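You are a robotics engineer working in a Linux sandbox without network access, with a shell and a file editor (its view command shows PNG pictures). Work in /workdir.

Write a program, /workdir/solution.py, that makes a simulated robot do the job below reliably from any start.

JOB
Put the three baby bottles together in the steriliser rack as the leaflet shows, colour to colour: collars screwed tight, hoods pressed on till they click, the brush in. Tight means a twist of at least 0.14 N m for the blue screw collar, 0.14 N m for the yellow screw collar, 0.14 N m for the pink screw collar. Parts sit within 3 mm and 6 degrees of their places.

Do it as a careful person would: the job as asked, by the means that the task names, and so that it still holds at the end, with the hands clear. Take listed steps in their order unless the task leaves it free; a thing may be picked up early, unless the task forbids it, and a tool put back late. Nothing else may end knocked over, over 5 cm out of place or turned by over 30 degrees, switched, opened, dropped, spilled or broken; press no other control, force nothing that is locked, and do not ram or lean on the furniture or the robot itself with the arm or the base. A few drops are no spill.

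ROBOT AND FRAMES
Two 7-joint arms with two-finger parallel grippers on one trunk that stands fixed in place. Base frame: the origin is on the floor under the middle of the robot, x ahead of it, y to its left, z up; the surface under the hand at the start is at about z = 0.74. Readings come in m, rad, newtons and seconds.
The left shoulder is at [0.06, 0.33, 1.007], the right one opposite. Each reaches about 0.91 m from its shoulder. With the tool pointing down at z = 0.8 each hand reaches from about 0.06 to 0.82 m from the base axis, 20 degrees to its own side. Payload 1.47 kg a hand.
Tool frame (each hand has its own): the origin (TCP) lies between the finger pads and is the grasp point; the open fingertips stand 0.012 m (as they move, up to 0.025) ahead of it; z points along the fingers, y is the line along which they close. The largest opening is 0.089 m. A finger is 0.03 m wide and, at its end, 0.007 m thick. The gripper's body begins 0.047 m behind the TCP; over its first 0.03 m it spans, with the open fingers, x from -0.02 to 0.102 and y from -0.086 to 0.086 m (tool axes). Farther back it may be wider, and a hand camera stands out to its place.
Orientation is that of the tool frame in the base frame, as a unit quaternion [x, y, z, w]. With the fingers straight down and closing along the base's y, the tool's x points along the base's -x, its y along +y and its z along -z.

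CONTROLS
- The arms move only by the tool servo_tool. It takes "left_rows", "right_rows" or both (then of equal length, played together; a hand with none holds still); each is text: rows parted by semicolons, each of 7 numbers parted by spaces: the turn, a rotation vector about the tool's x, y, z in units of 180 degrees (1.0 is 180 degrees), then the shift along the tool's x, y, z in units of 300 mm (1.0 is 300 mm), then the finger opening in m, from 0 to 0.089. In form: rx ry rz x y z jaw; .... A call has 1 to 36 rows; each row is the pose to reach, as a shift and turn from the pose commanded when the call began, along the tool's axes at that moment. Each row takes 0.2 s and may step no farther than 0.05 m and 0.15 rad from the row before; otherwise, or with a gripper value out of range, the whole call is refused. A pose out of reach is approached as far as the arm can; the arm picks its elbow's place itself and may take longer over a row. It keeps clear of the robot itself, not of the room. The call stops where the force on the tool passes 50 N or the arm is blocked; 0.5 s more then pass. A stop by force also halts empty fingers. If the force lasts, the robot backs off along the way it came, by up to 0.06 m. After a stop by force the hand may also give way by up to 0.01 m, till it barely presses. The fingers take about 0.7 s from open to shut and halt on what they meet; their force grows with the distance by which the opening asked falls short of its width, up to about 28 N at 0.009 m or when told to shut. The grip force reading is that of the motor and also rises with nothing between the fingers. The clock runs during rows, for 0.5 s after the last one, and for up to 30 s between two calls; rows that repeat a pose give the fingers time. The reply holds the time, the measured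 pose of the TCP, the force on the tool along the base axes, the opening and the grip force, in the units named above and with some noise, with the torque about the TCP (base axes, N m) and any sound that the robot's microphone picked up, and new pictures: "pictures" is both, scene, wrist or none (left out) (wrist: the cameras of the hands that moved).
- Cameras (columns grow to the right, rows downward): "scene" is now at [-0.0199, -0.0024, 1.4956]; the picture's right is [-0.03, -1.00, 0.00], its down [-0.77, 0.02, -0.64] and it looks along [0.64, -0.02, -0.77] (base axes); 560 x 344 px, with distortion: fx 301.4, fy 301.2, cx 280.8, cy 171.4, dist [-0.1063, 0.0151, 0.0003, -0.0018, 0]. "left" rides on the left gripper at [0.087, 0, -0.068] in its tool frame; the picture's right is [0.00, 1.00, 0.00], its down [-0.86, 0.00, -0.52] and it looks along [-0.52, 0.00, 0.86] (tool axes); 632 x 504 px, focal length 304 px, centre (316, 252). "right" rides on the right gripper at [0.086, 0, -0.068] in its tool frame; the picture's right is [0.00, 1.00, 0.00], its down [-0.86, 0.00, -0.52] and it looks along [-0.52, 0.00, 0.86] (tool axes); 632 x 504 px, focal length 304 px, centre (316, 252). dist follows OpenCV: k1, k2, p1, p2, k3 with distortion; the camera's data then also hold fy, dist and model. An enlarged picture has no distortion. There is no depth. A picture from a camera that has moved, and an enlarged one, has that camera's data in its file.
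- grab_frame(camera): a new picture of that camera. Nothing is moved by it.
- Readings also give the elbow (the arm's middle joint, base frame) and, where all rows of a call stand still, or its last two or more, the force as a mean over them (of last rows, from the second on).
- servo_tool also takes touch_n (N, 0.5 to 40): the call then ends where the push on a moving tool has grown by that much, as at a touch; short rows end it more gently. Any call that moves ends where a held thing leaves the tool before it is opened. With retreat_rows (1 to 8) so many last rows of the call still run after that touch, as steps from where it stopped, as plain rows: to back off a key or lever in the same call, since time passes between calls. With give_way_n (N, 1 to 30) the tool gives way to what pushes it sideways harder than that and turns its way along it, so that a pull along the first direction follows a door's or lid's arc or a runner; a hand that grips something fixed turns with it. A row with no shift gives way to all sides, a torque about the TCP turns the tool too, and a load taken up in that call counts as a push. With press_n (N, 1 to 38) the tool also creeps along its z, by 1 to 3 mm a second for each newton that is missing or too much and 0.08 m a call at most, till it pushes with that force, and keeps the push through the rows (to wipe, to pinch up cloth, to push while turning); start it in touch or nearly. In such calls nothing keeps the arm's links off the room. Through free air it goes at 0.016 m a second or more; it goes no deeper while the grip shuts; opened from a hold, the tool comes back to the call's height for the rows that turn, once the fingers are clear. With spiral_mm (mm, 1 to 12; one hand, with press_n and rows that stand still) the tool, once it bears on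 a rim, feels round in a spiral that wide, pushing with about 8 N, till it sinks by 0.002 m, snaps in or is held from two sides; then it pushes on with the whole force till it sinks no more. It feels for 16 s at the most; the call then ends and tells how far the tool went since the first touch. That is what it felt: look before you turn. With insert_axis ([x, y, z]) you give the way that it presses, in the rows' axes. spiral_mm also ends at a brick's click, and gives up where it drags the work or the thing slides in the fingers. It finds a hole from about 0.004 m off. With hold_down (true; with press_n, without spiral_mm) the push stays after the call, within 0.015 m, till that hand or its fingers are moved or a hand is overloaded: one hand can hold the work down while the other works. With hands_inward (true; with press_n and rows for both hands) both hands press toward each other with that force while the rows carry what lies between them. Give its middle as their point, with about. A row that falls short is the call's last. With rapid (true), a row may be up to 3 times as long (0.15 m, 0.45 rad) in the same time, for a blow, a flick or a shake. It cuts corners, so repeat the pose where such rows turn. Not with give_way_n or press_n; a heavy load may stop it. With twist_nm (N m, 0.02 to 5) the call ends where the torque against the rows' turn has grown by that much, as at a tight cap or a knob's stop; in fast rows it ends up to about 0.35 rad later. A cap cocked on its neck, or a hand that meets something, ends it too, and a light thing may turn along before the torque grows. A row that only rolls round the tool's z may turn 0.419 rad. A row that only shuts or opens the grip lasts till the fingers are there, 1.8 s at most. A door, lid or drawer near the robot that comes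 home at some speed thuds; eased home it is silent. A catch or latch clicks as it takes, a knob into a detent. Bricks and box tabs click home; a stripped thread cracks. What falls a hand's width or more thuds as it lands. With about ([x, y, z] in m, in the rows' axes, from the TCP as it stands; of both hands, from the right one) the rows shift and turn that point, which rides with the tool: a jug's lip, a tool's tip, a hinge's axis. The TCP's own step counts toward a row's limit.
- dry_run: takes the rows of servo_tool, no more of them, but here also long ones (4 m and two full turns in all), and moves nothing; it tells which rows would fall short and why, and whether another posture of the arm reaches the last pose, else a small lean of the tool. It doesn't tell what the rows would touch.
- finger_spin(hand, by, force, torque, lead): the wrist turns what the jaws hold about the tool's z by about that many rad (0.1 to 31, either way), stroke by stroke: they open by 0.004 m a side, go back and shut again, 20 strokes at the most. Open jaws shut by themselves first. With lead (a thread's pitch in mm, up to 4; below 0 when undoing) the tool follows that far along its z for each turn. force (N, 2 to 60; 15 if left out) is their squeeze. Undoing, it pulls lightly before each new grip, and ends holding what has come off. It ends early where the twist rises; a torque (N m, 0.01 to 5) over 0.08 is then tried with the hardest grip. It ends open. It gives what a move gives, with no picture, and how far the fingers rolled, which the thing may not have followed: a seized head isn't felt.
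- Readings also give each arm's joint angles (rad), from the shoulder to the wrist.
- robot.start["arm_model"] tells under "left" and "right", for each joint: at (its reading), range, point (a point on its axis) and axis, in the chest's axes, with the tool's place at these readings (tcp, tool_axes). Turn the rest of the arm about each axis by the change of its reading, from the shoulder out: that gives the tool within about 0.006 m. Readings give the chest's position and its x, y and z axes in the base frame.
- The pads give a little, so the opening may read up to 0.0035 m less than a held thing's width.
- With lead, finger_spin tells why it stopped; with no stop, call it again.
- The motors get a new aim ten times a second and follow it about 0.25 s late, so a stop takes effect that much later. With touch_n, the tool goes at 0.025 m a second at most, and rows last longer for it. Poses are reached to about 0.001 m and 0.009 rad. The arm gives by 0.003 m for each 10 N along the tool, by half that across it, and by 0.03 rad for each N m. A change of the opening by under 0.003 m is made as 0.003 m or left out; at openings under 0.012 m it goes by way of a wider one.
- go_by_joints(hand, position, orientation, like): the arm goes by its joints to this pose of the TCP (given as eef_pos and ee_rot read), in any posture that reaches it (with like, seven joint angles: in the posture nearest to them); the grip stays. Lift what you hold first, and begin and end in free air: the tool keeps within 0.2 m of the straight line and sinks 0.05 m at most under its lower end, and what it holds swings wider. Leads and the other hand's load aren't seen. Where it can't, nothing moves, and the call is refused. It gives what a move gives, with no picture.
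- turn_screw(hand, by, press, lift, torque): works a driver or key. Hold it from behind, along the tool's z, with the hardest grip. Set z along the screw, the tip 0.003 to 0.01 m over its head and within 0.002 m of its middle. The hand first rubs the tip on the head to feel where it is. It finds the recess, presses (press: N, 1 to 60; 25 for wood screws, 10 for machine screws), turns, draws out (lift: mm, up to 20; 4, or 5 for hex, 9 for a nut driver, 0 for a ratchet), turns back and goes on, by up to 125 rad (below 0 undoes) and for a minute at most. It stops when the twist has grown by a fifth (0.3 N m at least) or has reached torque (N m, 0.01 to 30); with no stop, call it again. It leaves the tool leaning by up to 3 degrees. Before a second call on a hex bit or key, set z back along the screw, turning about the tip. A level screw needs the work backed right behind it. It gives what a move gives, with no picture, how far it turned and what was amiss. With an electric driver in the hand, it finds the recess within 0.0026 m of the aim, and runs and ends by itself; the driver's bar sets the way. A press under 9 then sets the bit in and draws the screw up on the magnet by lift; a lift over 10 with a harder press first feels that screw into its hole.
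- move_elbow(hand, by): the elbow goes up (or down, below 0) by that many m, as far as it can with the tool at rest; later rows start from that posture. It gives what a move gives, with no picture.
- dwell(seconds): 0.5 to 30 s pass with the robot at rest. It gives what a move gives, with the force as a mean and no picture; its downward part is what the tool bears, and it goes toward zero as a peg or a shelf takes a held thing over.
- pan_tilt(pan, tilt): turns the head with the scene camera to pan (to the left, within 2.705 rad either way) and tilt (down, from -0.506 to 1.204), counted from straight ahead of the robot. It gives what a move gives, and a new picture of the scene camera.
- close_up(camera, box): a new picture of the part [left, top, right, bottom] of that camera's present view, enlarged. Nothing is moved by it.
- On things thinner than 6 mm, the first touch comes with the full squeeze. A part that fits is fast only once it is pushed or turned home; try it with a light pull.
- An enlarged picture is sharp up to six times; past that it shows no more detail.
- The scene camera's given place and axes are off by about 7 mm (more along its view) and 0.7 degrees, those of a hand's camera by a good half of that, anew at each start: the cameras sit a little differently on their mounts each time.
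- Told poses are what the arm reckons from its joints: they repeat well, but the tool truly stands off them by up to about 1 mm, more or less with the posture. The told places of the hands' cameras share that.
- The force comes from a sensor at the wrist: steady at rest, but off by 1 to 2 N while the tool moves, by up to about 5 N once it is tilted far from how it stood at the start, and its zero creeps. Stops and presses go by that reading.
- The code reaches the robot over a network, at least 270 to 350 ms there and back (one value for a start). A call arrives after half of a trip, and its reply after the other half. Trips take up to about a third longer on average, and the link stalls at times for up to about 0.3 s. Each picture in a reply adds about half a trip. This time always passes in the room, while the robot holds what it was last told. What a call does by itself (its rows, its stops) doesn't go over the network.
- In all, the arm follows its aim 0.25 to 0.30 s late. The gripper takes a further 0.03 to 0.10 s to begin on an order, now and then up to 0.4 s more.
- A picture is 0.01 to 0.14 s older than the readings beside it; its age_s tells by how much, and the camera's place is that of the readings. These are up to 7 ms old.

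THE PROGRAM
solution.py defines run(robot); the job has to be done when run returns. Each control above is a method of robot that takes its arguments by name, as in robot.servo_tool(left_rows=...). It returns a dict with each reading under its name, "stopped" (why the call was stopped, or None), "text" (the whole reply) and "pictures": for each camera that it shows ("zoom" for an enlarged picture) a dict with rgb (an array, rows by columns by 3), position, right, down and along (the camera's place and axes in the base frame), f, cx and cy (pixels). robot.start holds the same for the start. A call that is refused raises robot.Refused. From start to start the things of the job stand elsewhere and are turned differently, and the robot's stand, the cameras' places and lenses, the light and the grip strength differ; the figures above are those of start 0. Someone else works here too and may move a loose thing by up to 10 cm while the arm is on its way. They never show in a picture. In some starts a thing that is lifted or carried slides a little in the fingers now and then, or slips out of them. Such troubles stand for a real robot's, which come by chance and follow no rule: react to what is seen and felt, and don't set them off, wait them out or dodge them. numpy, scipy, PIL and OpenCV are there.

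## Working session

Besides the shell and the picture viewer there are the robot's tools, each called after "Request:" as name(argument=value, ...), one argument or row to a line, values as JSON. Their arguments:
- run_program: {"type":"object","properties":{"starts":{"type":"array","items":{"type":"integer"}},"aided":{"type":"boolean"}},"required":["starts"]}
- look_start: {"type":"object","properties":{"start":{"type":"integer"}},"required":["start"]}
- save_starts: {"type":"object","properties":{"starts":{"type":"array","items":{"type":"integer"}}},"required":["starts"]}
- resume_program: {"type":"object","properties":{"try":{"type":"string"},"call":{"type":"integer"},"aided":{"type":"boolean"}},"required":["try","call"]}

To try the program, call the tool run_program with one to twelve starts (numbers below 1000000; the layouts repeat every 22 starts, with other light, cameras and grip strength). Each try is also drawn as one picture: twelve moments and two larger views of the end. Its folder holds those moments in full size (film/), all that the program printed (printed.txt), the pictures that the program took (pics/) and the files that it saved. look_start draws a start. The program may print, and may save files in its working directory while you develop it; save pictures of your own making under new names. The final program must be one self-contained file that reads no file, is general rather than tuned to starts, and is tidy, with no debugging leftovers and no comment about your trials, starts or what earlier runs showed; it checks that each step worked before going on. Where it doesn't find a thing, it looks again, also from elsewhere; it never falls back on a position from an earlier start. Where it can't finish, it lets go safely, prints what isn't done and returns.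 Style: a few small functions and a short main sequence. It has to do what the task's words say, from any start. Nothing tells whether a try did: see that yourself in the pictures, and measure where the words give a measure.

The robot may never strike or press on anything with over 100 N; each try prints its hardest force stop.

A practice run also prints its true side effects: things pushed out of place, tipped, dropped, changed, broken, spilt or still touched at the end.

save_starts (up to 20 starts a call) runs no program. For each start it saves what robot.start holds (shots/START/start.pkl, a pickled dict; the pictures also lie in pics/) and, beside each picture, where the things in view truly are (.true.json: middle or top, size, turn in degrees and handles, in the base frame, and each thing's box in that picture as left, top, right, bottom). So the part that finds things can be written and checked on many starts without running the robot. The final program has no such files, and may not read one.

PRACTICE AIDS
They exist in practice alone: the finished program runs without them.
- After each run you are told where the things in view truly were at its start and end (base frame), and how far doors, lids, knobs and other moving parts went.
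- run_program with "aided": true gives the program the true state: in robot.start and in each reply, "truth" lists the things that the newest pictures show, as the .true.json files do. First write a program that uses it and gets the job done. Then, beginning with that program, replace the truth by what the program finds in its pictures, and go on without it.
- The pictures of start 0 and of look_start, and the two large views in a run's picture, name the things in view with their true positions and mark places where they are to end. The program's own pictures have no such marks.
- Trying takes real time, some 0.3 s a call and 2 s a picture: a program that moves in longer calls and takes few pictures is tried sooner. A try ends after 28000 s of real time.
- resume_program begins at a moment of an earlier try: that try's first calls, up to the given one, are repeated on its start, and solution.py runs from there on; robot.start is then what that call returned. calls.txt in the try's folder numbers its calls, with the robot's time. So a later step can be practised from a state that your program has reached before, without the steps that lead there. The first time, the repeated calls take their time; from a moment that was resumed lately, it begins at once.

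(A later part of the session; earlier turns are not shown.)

View /workdir/runs/034_start0/film.png

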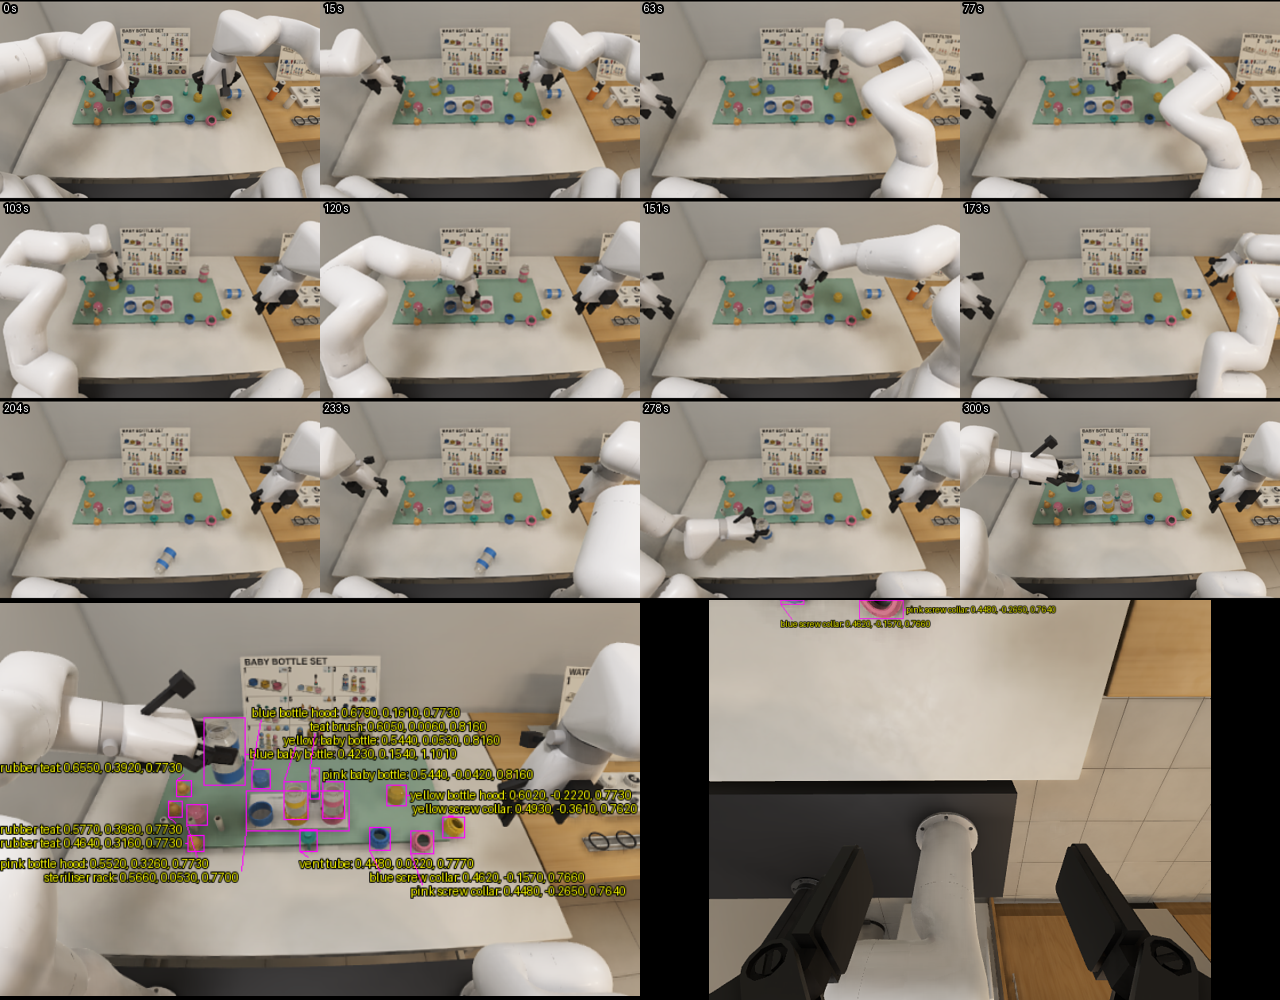

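```bash
cd /workdir; ls; wc -l src/*; cat src/a_base* src/b_see*
```

```text
dev
fits
leaf.png
m0.png
m1.png
pics
runs
shots
solution.py
src
start0
t2
tr
v.png
v2.png
  223 src/a_base.py
  223 src/b_see.py
    8 src/build
  229 src/c_find.py
  178 src/d_arms.py
   70 src/dbg.py
  145 src/e_plan.py
  371 src/f_steps.py
    2 src/py
   86 src/spy.py
 1535 total
"""Puts three baby bottles together in the steriliser rack, in the order of the leaflet.

The hand cameras find every part by fitting its outline. Each part is taken with a grasp that clears its
neighbours and lets it be set down upright, is measured again in the fingers, and is twisted gently into place.
Lengths are in metres and angles in radians unless noted; a pose is a 4 x 4 matrix in the base frame.
"""
import contextlib
import copy
import itertools
from collections import namedtuple

import cv2
import numpy as np
from scipy.optimize import least_squares
from scipy.spatial import KDTree
from scipy.spatial.transform import Rotation

# ---------------------------------------------------------------- geometry

X, Y, UP = np.eye(3)
inv, norm = np.linalg.inv, np.linalg.norm


def frame(R=np.eye(3), p=(0, 0, 0)):
    T = np.eye(4)
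    T[:3, :3], T[:3, 3] = R, p
    return T


def turn(rotvec):
    return Rotation.from_rotvec(rotvec).as_matrix()


def rotvec(T):
    return Rotation.from_matrix(T[..., :3, :3]).as_rotvec()


def carry(T, points):
    return np.asarray(points) @ T[:3, :3].T + T[:3, 3]


def moved(T, shift):
    return frame(T[:3, :3], T[:3, 3] + shift)


def spun(T, angle):
    """The pose turned about its own z."""
    return T @ frame(turn(UP * angle))


def stance(p, tilt=0., heading=0.):
    """A pose at p whose z leans from the vertical by tilt, toward heading."""
    return frame(turn(UP * heading) @ turn(Y * tilt), p)


def pointing(p, yaw=0., pitch=0.):
    """A tool pose at p that points down with the camera ahead, pitched forward and then yawed by so many degrees."""
    return stance(p, np.radians(-pitch), np.radians(yaw)) @ frame(np.diag([1, -1, -1]))


def backed(T, distance):
    return moved(T, -T[:3, 2] * distance)


def lean(T):
    return np.arccos(np.clip(T[..., 2, 2], -1, 1))


def balls(points, radius):
    return np.c_[points, np.full(len(points), radius)]


def corners(boxes):
    return np.array([corner for box in boxes for corner in itertools.product(*box.T)])


def wireframe(boxes, step=.006):
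    """Points along the edges of boxes, each given as its low and its high corner."""
    lines = [np.linspace(a, b, int(norm(b - a) / step) + 2)
             for box in boxes for a, b in itertools.combinations(corners([box]), 2) if (a != b).sum() == 1]
    return np.vstack(lines)


# ---------------------------------------------------------------- the things

class Shape:
    """A solid of revolution about z, from its outline as (height, radius) in mm.

    A third entry marks the stretch that starts there as clear or white, and so not to be seen by its colour.
    A translucent solid has tints: the places in the outline from which on its colour is deeper.
    """

    def __init__(self, *outline, tints=()):
        self.layers = [self] + [Shape((outline[i][0], 0), *outline[i:]) for i in tints]
        profile, looks = [], []
        for a, b in zip(outline, outline[1:]):
            n = int(np.hypot(b[0] - a[0], b[1] - a[1]) / 7) + 1
            profile += list(np.linspace(a[:2], b[:2], n, endpoint=False))
            looks += [(a[2:] == (), a[2:] == ('white',))] * n
        profile = np.array(profile + [outline[-1][:2]]) / 1000
        angles = np.arange(40) * np.pi / 20
        self.coloured, self.white = np.transpose(looks)
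        self.height, self.radius = profile.max(0)
        self.mesh = self.revolve(profile, angles)
        self.faces = self.revolve((profile[1:] + profile[:-1]) / 2, angles + np.pi / 40)
        self.normals = self.revolve(np.diff(profile, axis=0)[:, ::-1] * [-1, 1], angles + np.pi / 40)
        self.points = self.mesh[:, ::2].reshape(-1, 3)
        self.prisms = np.array([[[*[-max(r, s)] * 4, low], [*[max(r, s)] * 4, high]]
                                for (low, r), (high, s) in zip(profile, profile[1:]) if high > low])

    @staticmethod
    def revolve(profile, angles):
        z, r = profile[:, :1], profile[:, 1:]
        return np.stack([r * np.cos(angles), r * np.sin(angles), z + 0 * angles], -1)


SHAPES = {
    'brush': Shape((0, 0), (0, 14), (16, 14), (25, 8, 'white'), (76, 8, 'white'), (76, 11, 'white'), (112, 11, 'white'), (112, 0)),
    'bottle': Shape((0, 0, 'clear'), (0, 26, 'clear'), (5, 27.6), (30.7, 27.6, 'clear'), (66.7, 27.6),
                    (86.2, 27.6, 'clear'), (96, 20, 'clear'), (112, 20, 'clear'), (112, 17)),
    'vent': Shape((0, 0), (0, 2.5), (3, 4), (46, 4), (55, 17), (58.5, 17), (58.5, 20.3), (62.3, 20.3), (62.3, 8.8),
                  (73.5, 8.8), (75, 7.3), (75, 0)),
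    'teat': Shape((0, 0), (0, 19), (1.5, 20), (4, 19), (4, 14.8), (14.4, 14.8), (19.4, 14.2), (24.9, 10.7), (29.5, 5.7),
                  (39.5, 5.7), (42, 3), (42, 0)),
    'collar': Shape((0, 21.6), (0, 26.3), (22, 26.7), (23, 25.7), (23, 21.5), (29, 21.5), (29, 16.3), (21, 16.3),
                    (21, 21.6), (0, 21.6)),
    'hood': Shape((0, 0), (0, 24.7), (25, 25.1), (39.7, 18.4), (43, 9), (43, 0), tints=(2, 3)),
    'ring': Shape((0, 28.3), (0, 32), (28, 32), (28, 28.3), (0, 28.3)),
    'socket': Shape((0, 18), (18, 18), (18, 15)),
    'peg': Shape((0, 9), (45, 9), (45, 0)),
}
# The ways each kind comes to rest: its tilt in degrees, and where its colour shows most (off the axis, height).
RESTS = {'brush': [(0, 0, .01), (88, 0, .01)],
         'bottle': [(0, .012, .018), (180, .012, .076), (90, 0, .025), (90, 0, .045), (90, 0, .07)],
         'vent': [(0, 0, .058), (74, 0, .055), (140, 0, .058)],
         'teat': [(0, 0, .013), (25, 0, .013), (111, 0, .013)],
         'collar': [(0, 0, .014), (180, 0, .014), (25, 0, .014), (90, 0, .014), (155, 0, .014)],
         'hood': [(0, 0, .019), (180, 0, .019), (25, 0, .019), (90, 0, .019)]}
# Lowest and highest hue in degrees, and least saturation.
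HUES = {'pink': (-38, 2, .25), 'orange': (25, 39.5, .36), 'yellow': (39.5, 60, .38), 'green': (115, 168, .1),
        'teal': (160, 192, .36), 'blue': (198, 230, .32)}
TABLE, BOARD_TOP, RACK_TOP = .74, .752, .76
BOARD, PLATE = np.array([.16, .4]), np.array([.0625, .135])  # half sizes
PEGS, WALL = [[-.105, y, 0] for y in (.201, .273, .345)], .6  # from the board's middle
SOCKET = np.array([.06, -.0475, 0])  # from the rack's middle ring, like the slots
SLOTS = {'pink': -.095, 'yellow': 0., 'blue': .095}
PLACES = [*SLOTS, 'socket']
OWN_COLOURS = {'brush': 'teal', 'vent': 'teal', 'teat': 'orange'}
# The leaflet's steps, and the height of each part's foot over the rack's plate once a step is done.
JOBS = [('brush', 'socket')] + list(itertools.product(['bottle', 'vent', 'teat', 'collar', 'screwing', 'hood', 'pressing'],
                                                      ['yellow', 'pink', 'blue']))
SEATS = {'brush': 0, 'bottle': 0, 'vent': .0535, 'teat': .116, 'collar': .1055, 'hood': .1235}
SOFT = ('teat', 'hood')
FASTENINGS = {'collar': 'screwing', 'hood': 'pressing'}
THREAD, PITCH = .006, .003


class Part(namedtuple('Part', 'kind colour pose')):
    """A thing with the pose of its foot."""

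    @property
    def shape(self):
        return SHAPES[self.kind]

    @property
    def middle(self):
        return carry(self.pose, UP * self.shape.height / 2)

    @property
    def points(self):
        return carry(self.pose, self.shape.points)

    @property
    def top(self):
        return self.points[:, 2].max()

    @property
    def name(self):
        return self.kind if self.kind in OWN_COLOURS else f'{self.colour} {self.kind}'

    @property
    def flat(self):
        return np.sin(lean(self.pose)) < .01

    def at(self, pose):
        return self._replace(pose=pose)

    def end_on(self, eye):
        """Whether the part is one whose colours do not show from the eye, because that lies near its axis."""
        x, y, z = carry(inv(self.pose), eye)
        return not self.shape.coloured.all() and np.hypot(x, y) < .34 * (z - self.shape.height / 2)

# ---------------------------------------------------------------- the gripper

CAMERA = frame(np.array([[0, 1, 0], [-.8555, 0, -.5178], [-.5178, 0, .8555]]).T, [.0865, 0, -.068])
LENS = frame(turn([-.0025, -.0008, .0012]), [.00012, .00005, -.00085])
FINGER_EDGES = np.array([[10, 0, 10.53, -10, 0, 10.53], [-14.22, -.12, 5, -14.22, -.12, -18], [16, 6.72, 7, 16, 6.72, 0],
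                         [9, 12.89, -3, 9, 12.89, -18], [14, 6, 11.41, 14, 2.5, 11.41]]) / 1000
WIDE = .089


def fingertip(width):
    """How far the fingertips stand ahead of the TCP at this opening."""
    return np.sqrt(.055 ** 2 - (width / 2 - .009) ** 2) - .03


def gripper_boxes(width, slack=0., inset=.008):
    """The gripper as boxes in the tool frame, the camera last.

    slack adds what the fingers sweep as they close, and inset is the room left for the links that lean inward.
    """
    tip, inner, outer = fingertip(width), width / 2, width / 2 + slack
    knuckle = .049 + .037 * (2 * outer / WIDE) ** .8
    finger = np.array([[-.016, inner, tip - .042, .016, outer + .007, tip],
                       [-.009, inner, tip - .042, .009, outer + .013, tip - .008],
                       [-.017, max(0, inner - inset), -.05, .017, outer + .019, tip - .038],
                       [-.009, inner, -.085, .009, knuckle, tip - .05]])
    body = [[-.024, -.052, -.08, .024, .052, -.047], [-.037, -.052, -.19, .037, .052, -.08],
            [-.056, -.018, -.12, 0, .018, -.08], [.03, -.008, -.125, .075, .008, -.088],
            [.069, -.015, -.103, .109, .015, -.061]]
    return np.vstack([finger, finger[:, [0, 4, 2, 3, 1, 5]] * [1, -1, 1, 1, -1, 1], body]).reshape(-1, 2, 3)


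# ---------------------------------------------------------------- seeing

def sample(image, pixels):
    u = (pixels - .5).astype(np.float32)
    return cv2.remap(image, u[..., 0], u[..., 1], cv2.INTER_LINEAR, borderMode=cv2.BORDER_CONSTANT)


def peak(gain, offsets):
    """Where the gain peaks along each line, to a fraction of a pixel."""
    near = np.abs(offsets - offsets[gain.argmax(1), None]) < 1.6
    weight = np.maximum(gain - gain.max(1, keepdims=True) / 2, 0) * near + 1e-9
    return (weight * offsets).sum(1) / weight.sum(1)


def white_balance(rgb):
    """Gains that turn the commonest light colour, the table's, to grey."""
    pixels = rgb[::4, ::4].reshape(-1, 3) + 1.
    pixels = pixels[(pixels.min(1) > 70) & (pixels.max(1) < 250)]
    tints, tint = np.log(pixels[:, ::2] / pixels[:, 1:2]), np.array([.03, -.06])
    for radius in (.25, .12, .06, .04):
        near = np.abs(tints - tint).max(1) < radius
        tint = np.median(tints[near], 0) if near.any() else tint
    return np.exp(-np.array([tint[0], 0, tint[1]], np.float32))


def find_mount(picture, width):
    """The camera's true place on the gripper, from the outline of the open fingers in its picture."""
    def pixel(points, error):
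        q = (points - CAMERA[:3, 3] - error[:3]) @ CAMERA[:3, :3] @ turn(error[3:])
        return q[..., :2] / q[..., 2:] * picture['f'] + [picture['cx'], picture['cy']]

    points = np.linspace(FINGER_EDGES[:, :3], FINGER_EDGES[:, 3:], 12).reshape(-1, 3) + Y * width / 2
    along = points + np.tile(FINGER_EDGES[:, 3:] - FINGER_EDGES[:, :3], (12, 1)) * .01
    inside = 0 * points + [.003, width / 2 + .005, -.006]
    points, along, inside = (np.vstack([a, a * [1, -1, 1]]) for a in (points, along, inside))
    error, grey = np.zeros(6), picture['rgb'].max(2).astype(np.float32)
    u = pixel(points, error)
    n = (pixel(along, error) - u)[:, ::-1] * [1, -1]
    n *= (np.sign(((u - pixel(inside, error)) * n).sum(1)) / norm(n, axis=1))[:, None]
    shifts = np.array(list(itertools.product(np.linspace(-.011, .011, 23), repeat=3)))
    dark, u = cv2.GaussianBlur(np.clip(grey, 35, 75), (0, 0), 2), pixel(points - shifts[:, None], error)
    error[:3] = shifts[(sample(dark, u + 3 * n) - sample(dark, u - 3 * n)).mean(1).argmax()]
    for reach in (6, 4, 4):
        u, offsets = pixel(points, error), np.arange(-reach, reach + .01, .25)
        lines = sample(grey, u[:, None] + n[:, None] * offsets[:, None])
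        rise = np.maximum(lines[:, 6:] - lines[:, :-6], 0) * (lines[:, :-6] < 70)
        edge, found = u + n * peak(rise, offsets[3:-3])[:, None], rise.max(1) > 15
        error = least_squares(lambda e: np.r_[((pixel(points, e) - edge) * n).sum(1) * found / .4, e / .004],
                              error, loss='soft_l1', x_scale=.001).x
    return frame(CAMERA[:3, :3] @ turn(error[3:]), CAMERA[:3, 3] + error[:3]) @ LENS


OCTAGON = np.array([X, Y, (X + Y) / 2 ** .5, (X - Y) / 2 ** .5, UP]).T


def hidden(eye, points, boxes):
    """Which of the lines from the eye to the points pass through one of the boxes."""
    cuts = (boxes - eye) / (points - eye + 1e-12)[:, None, None]
    enter, leave = cuts.min(2).max(2), cuts.max(2).min(2)
    return ((enter < leave) & (leave > 0) & (enter < .98)).any(1)


class View:
    """A picture of a hand camera with its colour masks. Its things and screens (pose, boxes) hide what lies behind."""

    def __init__(self, picture, tcp, width, mount, gains):
        axes = np.array([picture['right'], picture['down'], picture['along']]).T
        self.tool = frame(Rotation.from_matrix(axes @ CAMERA[:3, :3].T).as_matrix(), tcp)
        self.axes, self.eye = (self.tool @ mount)[:3, :3], (self.tool @ mount)[:3, 3]
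        self.focal, self.centre = picture['f'], np.array([picture['cx'], picture['cy']])
        self.size = np.array(picture['rgb'].shape[1::-1])
        self.things, self.screens = [], [(self.tool, gripper_boxes(width, inset=0)[:-2])]
        self.rgb = cv2.GaussianBlur(picture['rgb'].astype(np.float32), (0, 0), .7) * gains / 255
        hue, saturation, value = cv2.split(cv2.cvtColor(self.rgb, cv2.COLOR_RGB2HSV))
        hue, saturation = (hue + 60) % 360 - 60, saturation * (saturation * value > .05)
        self.masks = {colour: ((hue > low) & (hue <= high) & (saturation > least)) * np.uint8(255)
                      for colour, (low, high, least) in HUES.items()}
        self.open = np.full(hue.shape, 255, np.uint8)
        for box in self.screens[0][1]:
            hull = cv2.convexHull(self.pixel(carry(self.tool, corners([box]))).astype(np.int32))
            cv2.fillConvexPoly(self.open, hull, 0)

    def pixel(self, points):
        q = (points - self.eye) @ self.axes
        return q[..., :2] / np.maximum(q[..., 2:], .008) * self.focal + self.centre

    def among(self, things, point):
        """The same view, in which the things near the point hide what lies behind them."""
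        view = copy.copy(self)
        view.things = [thing for thing in things if norm((thing.middle - point)[:2]) < .25]
        return view

    def shows(self, points, part=None):
        """Which of the points, those of the part, lie in the picture and before every screen and every other thing."""
        u = self.pixel(points)
        shown = ((u > 5) & (u < self.size - 5)).all(1)
        for pose, boxes in self.screens:
            shown &= ~hidden(carry(inv(pose), self.eye), carry(inv(pose), points), boxes)
        for thing in self.things if part else []:
            if norm((thing.middle - part.middle)[:2]) > .02 or not part.middle[2] < thing.top < part.top + .01:
                shown &= ~hidden(*(carry(inv(thing.pose), p) @ OCTAGON for p in (self.eye, points)), thing.shape.prisms)
        return shown


def outline(part, shape, view):
    """The outline of a layer of the part's coloured surface in a view: points, outward normals and lengths in pixels."""
    mesh = carry(part.pose, shape.mesh)
    u = view.pixel(mesh)
    low, high = (np.clip(c, 0, view.size).astype(int) for c in (u.min((0, 1)) - 4, u.max((0, 1)) + 5))
    facing = ((carry(inv(part.pose), view.eye) - shape.faces) * shape.normals).sum(-1) > 0
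    front = facing & shape.coloured[:, None]
    if (high - low).min() < 6 or not front.any() or part.end_on(view.eye):
        return np.zeros((0, 3)), np.zeros((0, 2)), np.zeros(0)
    drawn, a = np.zeros((high - low)[::-1], np.uint8), ((u - low - .5) * 16).astype(np.int32)
    b = np.roll(a, -1, 1)
    for faces, shade in (front, 255), (facing & shape.white[:, None], 128):
        for quad in np.stack([a[:-1], b[:-1], b[1:], a[1:]], 2)[faces]:
            cv2.fillConvexPoly(drawn, quad, shade, cv2.LINE_8, 4)
    rims, flanks = np.diff(front, axis=0, prepend=False, append=False), front != np.roll(front, 1, 1)
    starts, ends = np.vstack([mesh[rims], mesh[:-1][flanks]]), np.vstack([np.roll(mesh, -1, 1)[rims], mesh[1:][flanks]])
    points, n = (starts + ends) / 2, (view.pixel(ends) - view.pixel(starts))[:, ::-1] * [1, -1]
    length = norm(n, axis=1) + 1e-9
    n /= length[:, None]
    side = sample(drawn, view.pixel(points)[:, None] - low + n[:, None] * [[-1.8], [1.8]]) @ [1., -1.]
    keep = (np.abs(side) > 180) & (length > .3) & view.shows(points, part)
    return points[keep], n[keep] * np.sign(side[keep, None]), length[keep]


Edges = namedtuple('Edges', 'view points normals length miss found scale')


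def edges(parts, views, reach):
    """For each part and view, how far outside the outline the colour's edge lies (miss), searched within reach."""
    for part, view in itertools.product(parts, views):
        points, n, length = map(np.concatenate, zip(*(outline(part, layer, view) for layer in part.shape.layers)))
        if len(points):
            scale = view.focal / ((points.mean(0) - view.eye) @ view.axes[:, 2])
            span = np.clip(reach * scale, 3, 40)
            offsets = np.arange(-span - 2, span + 2.01, .5)
            lines = view.pixel(points)[:, None] + n[:, None] * offsets[:, None]
            mask, rgb, offsets = sample(view.masks[part.colour], lines) / 255, sample(view.rgb, lines), offsets[4:-4]
            if len(part.shape.layers) > 1:
                tint = rgb @ np.cos(np.radians(np.mean(HUES[part.colour][:2]) - np.array([0, 120, 240])))
                gain = np.maximum(tint[:, 3:-5] - tint[:, 5:-3], 0) * (tint[:, :-8] > 0)
            else:
                gain = norm(rgb[:, 5:-3] - rgb[:, 3:-5], axis=2) * np.maximum(mask[:, :-8] - mask[:, 8:], 0)
            gain /= 1 + (offsets / span) ** 2
            yield Edges(view, points, n, length / scale, (peak(gain, offsets) + .28) / scale, gain.max(1) > .012, scale)


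# How far a fit may be expected to shift along and turn about x, y and z, and the reaches of its rounds.
FREE, RESTING = (.01, .01, .01, .3, .3, .3), (.01, .01, .002, .2, .2, .2)
STANDING, SEATED = (.005, .005, .0001, .0002, .0002, .05), (.002, .002, .002, .02, .02, .02)
HELD, SLIPPED = (.001, .0002, .001, .003, .008, .003), (.004, .0003, .004, .005, .12, .005)
STACKED = (.004, .004, .001, .0002, .0002, .03)
COARSE, FINE = (.012, .008, .005), (.005, .003, .002, .0015)
# The agreements from which a part counts as found anew and as seen where it was expected, and below which as gone.
SURE, LIKELY, GONE = .4, .3, .2


def fit(parts, views, doubt, reaches=FINE, about=None):
    """The motion that takes the parts' outlines onto the edges of their colours; doubt counts in the frame about."""
    about = frame(p=np.mean([part.middle for part in parts], 0)) if about is None else about
    prior, total, motion, axes = np.diag(1 / np.square(doubt)), np.zeros(6), np.eye(4), about[:3, :3].T
    for reach in reaches:
        pivot, rows = carry(motion, about[:3, 3]), [np.zeros((0, 9))]
        for e in edges([part.at(motion @ part.pose) for part in parts], views, reach):
            steps = np.stack([a + 0 * e.points for a in axes] + [np.cross(a, e.points - pivot) for a in axes])
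            slopes = ((e.view.pixel(e.points + steps * 1e-4) - e.view.pixel(e.points)) * e.normals).sum(-1) / 1e-4
            noise = np.full(len(e.miss), max(.0003, .5 / e.scale))
            rows.append(np.c_[slopes.T / e.scale, e.miss, e.length * e.found / .004, noise])
        rows, step = np.vstack(rows), np.zeros(6)
        slopes, (miss, weight, noise) = rows[:, :6], rows[:, 6:].T
        for share in (1, .5, .25):
            w = weight / noise ** 2 / (1 + ((miss - slopes @ step) / np.maximum(noise, reach * share)) ** 2) ** 2
            step = np.linalg.solve(slopes.T * w @ slopes + prior, slopes.T * w @ miss - prior @ total)
        total += step
        motion = frame(turn(step[3:] @ axes), pivot + step[:3] @ axes) @ moved(motion, -pivot)
    return motion


def fitted(part, views, *how):
    return part.at(fit([part], views, *how) @ part.pose)


def agreement(parts, views, default=0.):
    """The share of the outlines in sight that lies on edges of their colours; default if next to nothing is in sight."""
    hit, seen = .02 * default, .02
    for e in edges(parts, views, .002):
        seen += e.length.sum()
        hit += (e.length * e.found / (1 + (e.miss / max(1 / e.scale, .0007)) ** 4)).sum()
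    return hit / seen


def track(parts, views, doubt, about=None):
    """The agreement and the motion of the better of a narrow and a wide fit."""
    motions = [fit(parts, views, doubt, reaches, about) for reaches in (FINE, COARSE + FINE)]
    scores = [agreement([part.at(motion @ part.pose) for part in parts], views) for motion in motions]
    return max(scores), motions[np.argmax(scores)]


def votes(views, colour, points):
    """For each point of a grid, the share of the views open to it that show the colour there."""
    hits = seen = np.zeros(points.shape[:-1], np.float32)
    for view in views:
        u = view.pixel(points)
        hits, seen = hits + sample(view.masks[colour] & view.open, u) / 255, seen + sample(view.open, u) / 255
    return hits / (seen + .5)


def level_grid(z):
    x, y = np.meshgrid(np.arange(.2, 1.05, .004), np.arange(-.7, .8, .004), indexing='ij')
    return np.stack([x, y, z + 0 * x], -1).astype(np.float32)


def spots(views, colour):
    """Places near the table where most views show the colour, the clearest first."""
    share = np.max([votes(views, colour, level_grid(z)) for z in np.arange(TABLE + .008, TABLE + .06, .008)], 0)
    share = cv2.GaussianBlur((share ** 3).astype(np.float32), (0, 0), 4.5)
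    tops = (share > .02) & (share == cv2.dilate(share, np.ones((7, 7), np.uint8)))
    return level_grid(0)[tops][np.argsort(-share[tops])]
```

```bash
cd /workdir; cat src/c_find*
```

```text
# ---------------------------------------------------------------- finding

def rings(rack):
    return [Part('ring', colour, rack @ frame(p=Y * offset)) for colour, offset in SLOTS.items()]


def kinds_of(colour):
    return [kind for kind in RESTS if OWN_COLOURS.get(kind, colour if colour in SLOTS else None) == colour]


def best(pairs, count=None):
    return sorted(pairs, key=lambda pair: -pair[0])[:count]


def same(a, b):
    return a.kind == b.kind and norm(a.middle - b.middle) < .012


def sits(part, seat):
    """Whether the part is in its seat, as nearly as a picture tells."""
    x, y, z = part.middle - seat.middle
    return max(np.hypot(x, y), z) < .0045 and lean(part.pose) < .14


def overlap(a, b):
    """Whether two guesses explain the same patch of colour."""
    a, b = (carry(part.pose, part.shape.faces[part.shape.coloured, ::4].reshape(-1, 3)) for part in (a, b))
    return (norm(a[:, None] - b, axis=2).min(1) < .008).mean() > .2


def nearest(views, point, count=4):
    """The views that see the point from closest by."""
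    return sorted((v for v in views if v.shows(point[None])[0]), key=lambda v: norm(v.eye - point))[:count]


def find_board(views):
    """The pose of the green board's top, its y along the long side, or None."""
    grid = level_grid(BOARD_TOP)
    green = cv2.morphologyEx((votes(views, 'green', grid) > .5).astype(np.uint8), cv2.MORPH_OPEN, np.ones((3, 3)))
    if green.sum() < 5000:
        return None
    patch = max(cv2.findContours(green, cv2.RETR_EXTERNAL, cv2.CHAIN_APPROX_NONE)[0], key=cv2.contourArea)[:, 0]
    middle, size, angle = cv2.minAreaRect(grid[patch[:, 1], patch[:, 0], :2] * 1000)
    if np.abs(np.sort(size) / 1000 - BOARD * 2).max() < .03:
        return stance([*np.divide(middle, 1000), BOARD_TOP], 0, np.radians((angle + 45) % 90 - 45))


def find_leaflet(views, board):
    """Points on the leaflet, which leans behind the board; the three bottles drawn on it mark its middle."""
    slope = board @ stance([.176, 0, TABLE - BOARD_TOP], np.radians(30))
    y, z = np.meshgrid(np.arange(-.15, .2, .002), np.arange(.025, .11, .002))
    drawn = np.prod([votes(views, colour, carry(slope, np.stack([0 * y, y + offset / 3, z], -1))).mean(0) + .02
                     for colour, offset in SLOTS.items()], 0)
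    middle = y[0, drawn >= drawn.max() * .9]
    y, z = np.meshgrid(np.arange(middle.min() - .215, middle.max() + .225, .012), np.arange(0, .32, .012))
    return carry(slope, np.stack([0 * y, y, z], -1)).reshape(-1, 3)


def find_rack(views, found, last):
    """The pose of the foot of the rack's middle ring, its y toward the blue one, or None."""
    poses = [stance((a + b) / 2 + UP * RACK_TOP, 0, np.arctan2(*(b - a)[1::-1]) - np.pi / 2)
             for a, b in itertools.product(found['pink'], found['blue']) if abs(norm(b - a) - 2 * SLOTS['blue']) < .04]
    poses = [fit(rings(pose), views, STANDING, COARSE + FINE) @ pose for pose in poses + [last] if pose is not None]
    for score, pose in best([(agreement(rings(pose), views), pose) for pose in poses], 1):
        if score > .25:
            return stance([*pose[:2, 3], RACK_TOP], 0, rotvec(pose)[2])


class Scene:
    """What is known of the table: the fixed things, the rack, the parts in their seats and the loose ones."""

    def __init__(self):
        self.board = self.rack = self.leaflet = None
        self.done, self.loose = set(), []

    def seat(self, kind, slot):
        """The part in its place in the rack."""
        place = [0, SLOTS[slot], SEATS[kind]] if slot in SLOTS else SOCKET
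        sunk = THREAD if kind == 'collar' and ('screwing', slot) in self.done else 0
        return Part(kind, OWN_COLOURS.get(kind, slot), self.rack @ frame(p=place - UP * sunk))

    def stack(self, slot):
        """The ring or the socket, and the parts in it from the bottom up."""
        base = [ring for ring in rings(self.rack) if ring.colour == slot] or [Part('socket', None, self.rack @ frame(p=SOCKET))]
        return base + [self.seat(kind, slot) for kind in SEATS if (kind, slot) in self.done]

    def landmarks(self):
        """The rings and the topmost parts in them."""
        return rings(self.rack) + [part for slot in SLOTS for part in self.stack(slot)[1:][-1:]]

    def move_rack(self, motion):
        pose = motion @ self.rack
        self.rack = stance([*pose[:2, 3], RACK_TOP], 0, rotvec(pose)[2])

    def things(self, part=None):
        """Everything that stands on the table, apart from the part: what it is stacked with, and the rest."""
        pegs = [Part('peg', None, self.board @ frame(p=place)) for place in PEGS]
        own, rest = [thing for slot in PLACES for thing in self.stack(slot)], self.loose + pegs
        if part is None:
            return [], own + rest
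        near = [norm((thing.middle - part.middle)[:2]) < .02 for thing in own]
        rest += [thing for thing, is_near in zip(own, near) if not is_near]
        own = [thing for thing, is_near in zip(own, near) if is_near]
        return [[thing for thing in group if not same(thing, part)] for group in (own, rest)]

    def ground(self, points, margin=0.):
        """The height of the table, the board or the rack's plate under each point."""
        on_board = (np.abs(carry(inv(self.board), points)[..., :2]) < BOARD + margin).all(-1)
        on_rack = (np.abs(carry(inv(self.rack), points)[..., :2] - [.022, 0]) < PLATE + margin).all(-1)
        return np.where(on_rack, RACK_TOP, np.where(on_board, BOARD_TOP, TABLE))

    def gap(self, part, margin=0.):
        points = part.points
        return (points[:, 2] - self.ground(points, margin)).min()

    def settled(self, part, eye):
        """The part slid along the line of sight till it rests on the ground, if it nearly does."""
        gap, ray = self.gap(part), part.middle - eye
        return part.at(moved(part.pose, -ray * gap / ray[2])) if abs(gap) < .005 else part

    def slot_under(self, point):
        """The ring or the socket over which the point lies, or None."""
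        return next((slot for slot in PLACES if norm((self.stack(slot)[0].middle - point)[:2]) < .025), None)

    def score(self, part, views):
        """How well the part agrees with the views, and with resting on the ground unless it lies on a stack."""
        astray = 0 if self.slot_under(part.middle) else max(self.gap(part, .004), -self.gap(part, -.004)) - .002
        return agreement([part], views) - np.clip(30 * astray, 0, .2) + .12 * part.flat

    def explain(self, kind, colour, spot, views, flat):
        """The score and the pose of the best guess at a part over the spot: one that stands flat, or one that lies."""
        tried = []
        for tilt, aside, height in (rest for rest in RESTS[kind] if flat == (rest[0] % 180 == 0)):
            for heading in np.arange(0, 360, 30 if not flat else 60 if aside else 360):
                part = Part(kind, colour, stance(spot, *np.radians([tilt, heading])) @ frame(p=[aside, 0, -height]))
                part = part.at(moved(part.pose, -UP * self.gap(part, -.004)))
                part = fitted(part, views[:3], STANDING if flat else RESTING, COARSE)
                tried.append((self.score(part, views), part))
        tried = [fitted(part, views, STANDING if flat else FREE, COARSE[-1:] + FINE) for _, part in best(tried, 3)]
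        return best([(self.score(part, views), part) for part in tried], 1)

    def candidates(self, colour, spot, views):
        views, found = nearest(views, spot + UP * (BOARD_TOP + .02)), []
        for flat in (True, False):
            if not any(score > .82 for score, _ in found):
                found += [pair for kind in kinds_of(colour) for pair in self.explain(kind, colour, spot, views, flat)]
        return found

    def may_hold_part(self, spot):
        """Whether the spot lies on the table, off the leaflet and outside the rack's rings."""
        return (abs(carry(inv(self.board), spot)[1]) < .585 and norm((self.leaflet - spot)[:, :2], axis=1).min() > .012
                and all(norm((ring.pose[:3, 3] - spot)[:2]) > .03 for ring in rings(self.rack)))

    def wanted(self, part):
        """How many parts like this one have yet to be seated."""
        return sum(job[0] == part.kind and job not in self.done and self.seat(*job).colour == part.colour for job in JOBS)

    def find_parts(self, views, found):
        """Finds the loose parts anew; those that still lie as they did need no search."""
        pairs = []
        for part in self.loose:
            near = nearest(views, part.middle)
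            part = fitted(part, near, STANDING if part.flat else FREE)
            pairs.append((self.score(part, near), part))
        kept = [part for score, part in pairs if score > .65]
        for colour, places in found.items():
            for spot in filter(self.may_hold_part, places):
                if all(norm((part.points - spot)[:, :2], axis=1).min() > .015 for part in kept if part.colour == colour):
                    pairs += self.candidates(colour, spot, views)
        self.loose = []
        for score, part in best(pairs):
            alike = [other for other in self.loose if other.colour == part.colour]
            room = sum(other.kind == part.kind for other in alike) < self.wanted(part)
            if score > SURE and room and not any(overlap(part, other) for other in alike):
                self.loose.append(part)

    def on_stack(self, kind, slot, views):
        """The part as the views show it in or about its seat, and how well they agree."""
        seat = self.seat(kind, slot)
        views = [view.among(self.things()[1], seat.middle) for view in nearest(views, seat.middle)]
        if kind == 'brush':  # the socket hides the knob's outline, but not its colour
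            return seat, votes(views, seat.colour, carry(seat.pose, seat.shape.faces[seat.shape.coloured])).max()
        (score, motion), askew = (track([seat], views, doubt) for doubt in (SEATED, FREE))
        if askew[0] > score + .15:
            score, motion = askew
        part = seat.at(motion @ seat.pose)
        return part, agreement([part], views, 1)

    def check_stack(self, slot, views):
        """Takes back the steps whose parts do not top the stack as they should; one that sits askew is loose again."""
        for seat in self.stack(slot)[:0:-1]:
            part, score = self.on_stack(seat.kind, slot, views)
            if score > GONE and sits(part, seat):
                break
            if score > GONE and (FASTENINGS.get(seat.kind), slot) in self.done:
                self.done.remove((FASTENINGS[seat.kind], slot))
                break
            self.done -= {job for job in JOBS[JOBS.index((seat.kind, slot)):] if job[1] == slot}
            if score > SURE:
                self.loose.append(part)
                break

    def find_on_stacks(self, views):
        """Looks on the stacks for the parts that are missing from the table."""
        for kind, slot in filter(None, map(self.next_for, PLACES)):
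            if kind in SEATS and sum(part.name == self.seat(kind, slot).name for part in self.loose) < self.wanted(self.seat(kind, slot)):
                part, score = self.on_stack(kind, slot, views)
                if score > SURE and sits(part, self.seat(kind, slot)):
                    self.done.add((kind, slot))
                elif score > SURE and not any(same(part, other) for other in self.loose):
                    self.loose.append(part)

    def next_for(self, slot):
        return next((job for job in JOBS if job[1] == slot and job not in self.done), None)

    def update(self, views):
        """Takes in a survey of the table; tells whether the board and the rack were found."""
        if self.board is None:
            self.board = find_board(views)
        found = {colour: spots(views, colour) for colour in HUES if colour != 'green'}
        rack = find_rack(views, found, self.rack)
        if self.board is None or rack is None:
            return False
        self.rack, self.leaflet = rack, find_leaflet(views, self.board)
        for slot in PLACES:
            self.check_stack(slot, views)
        self.find_parts(views, found)
        self.find_on_stacks(views)
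        return True
```

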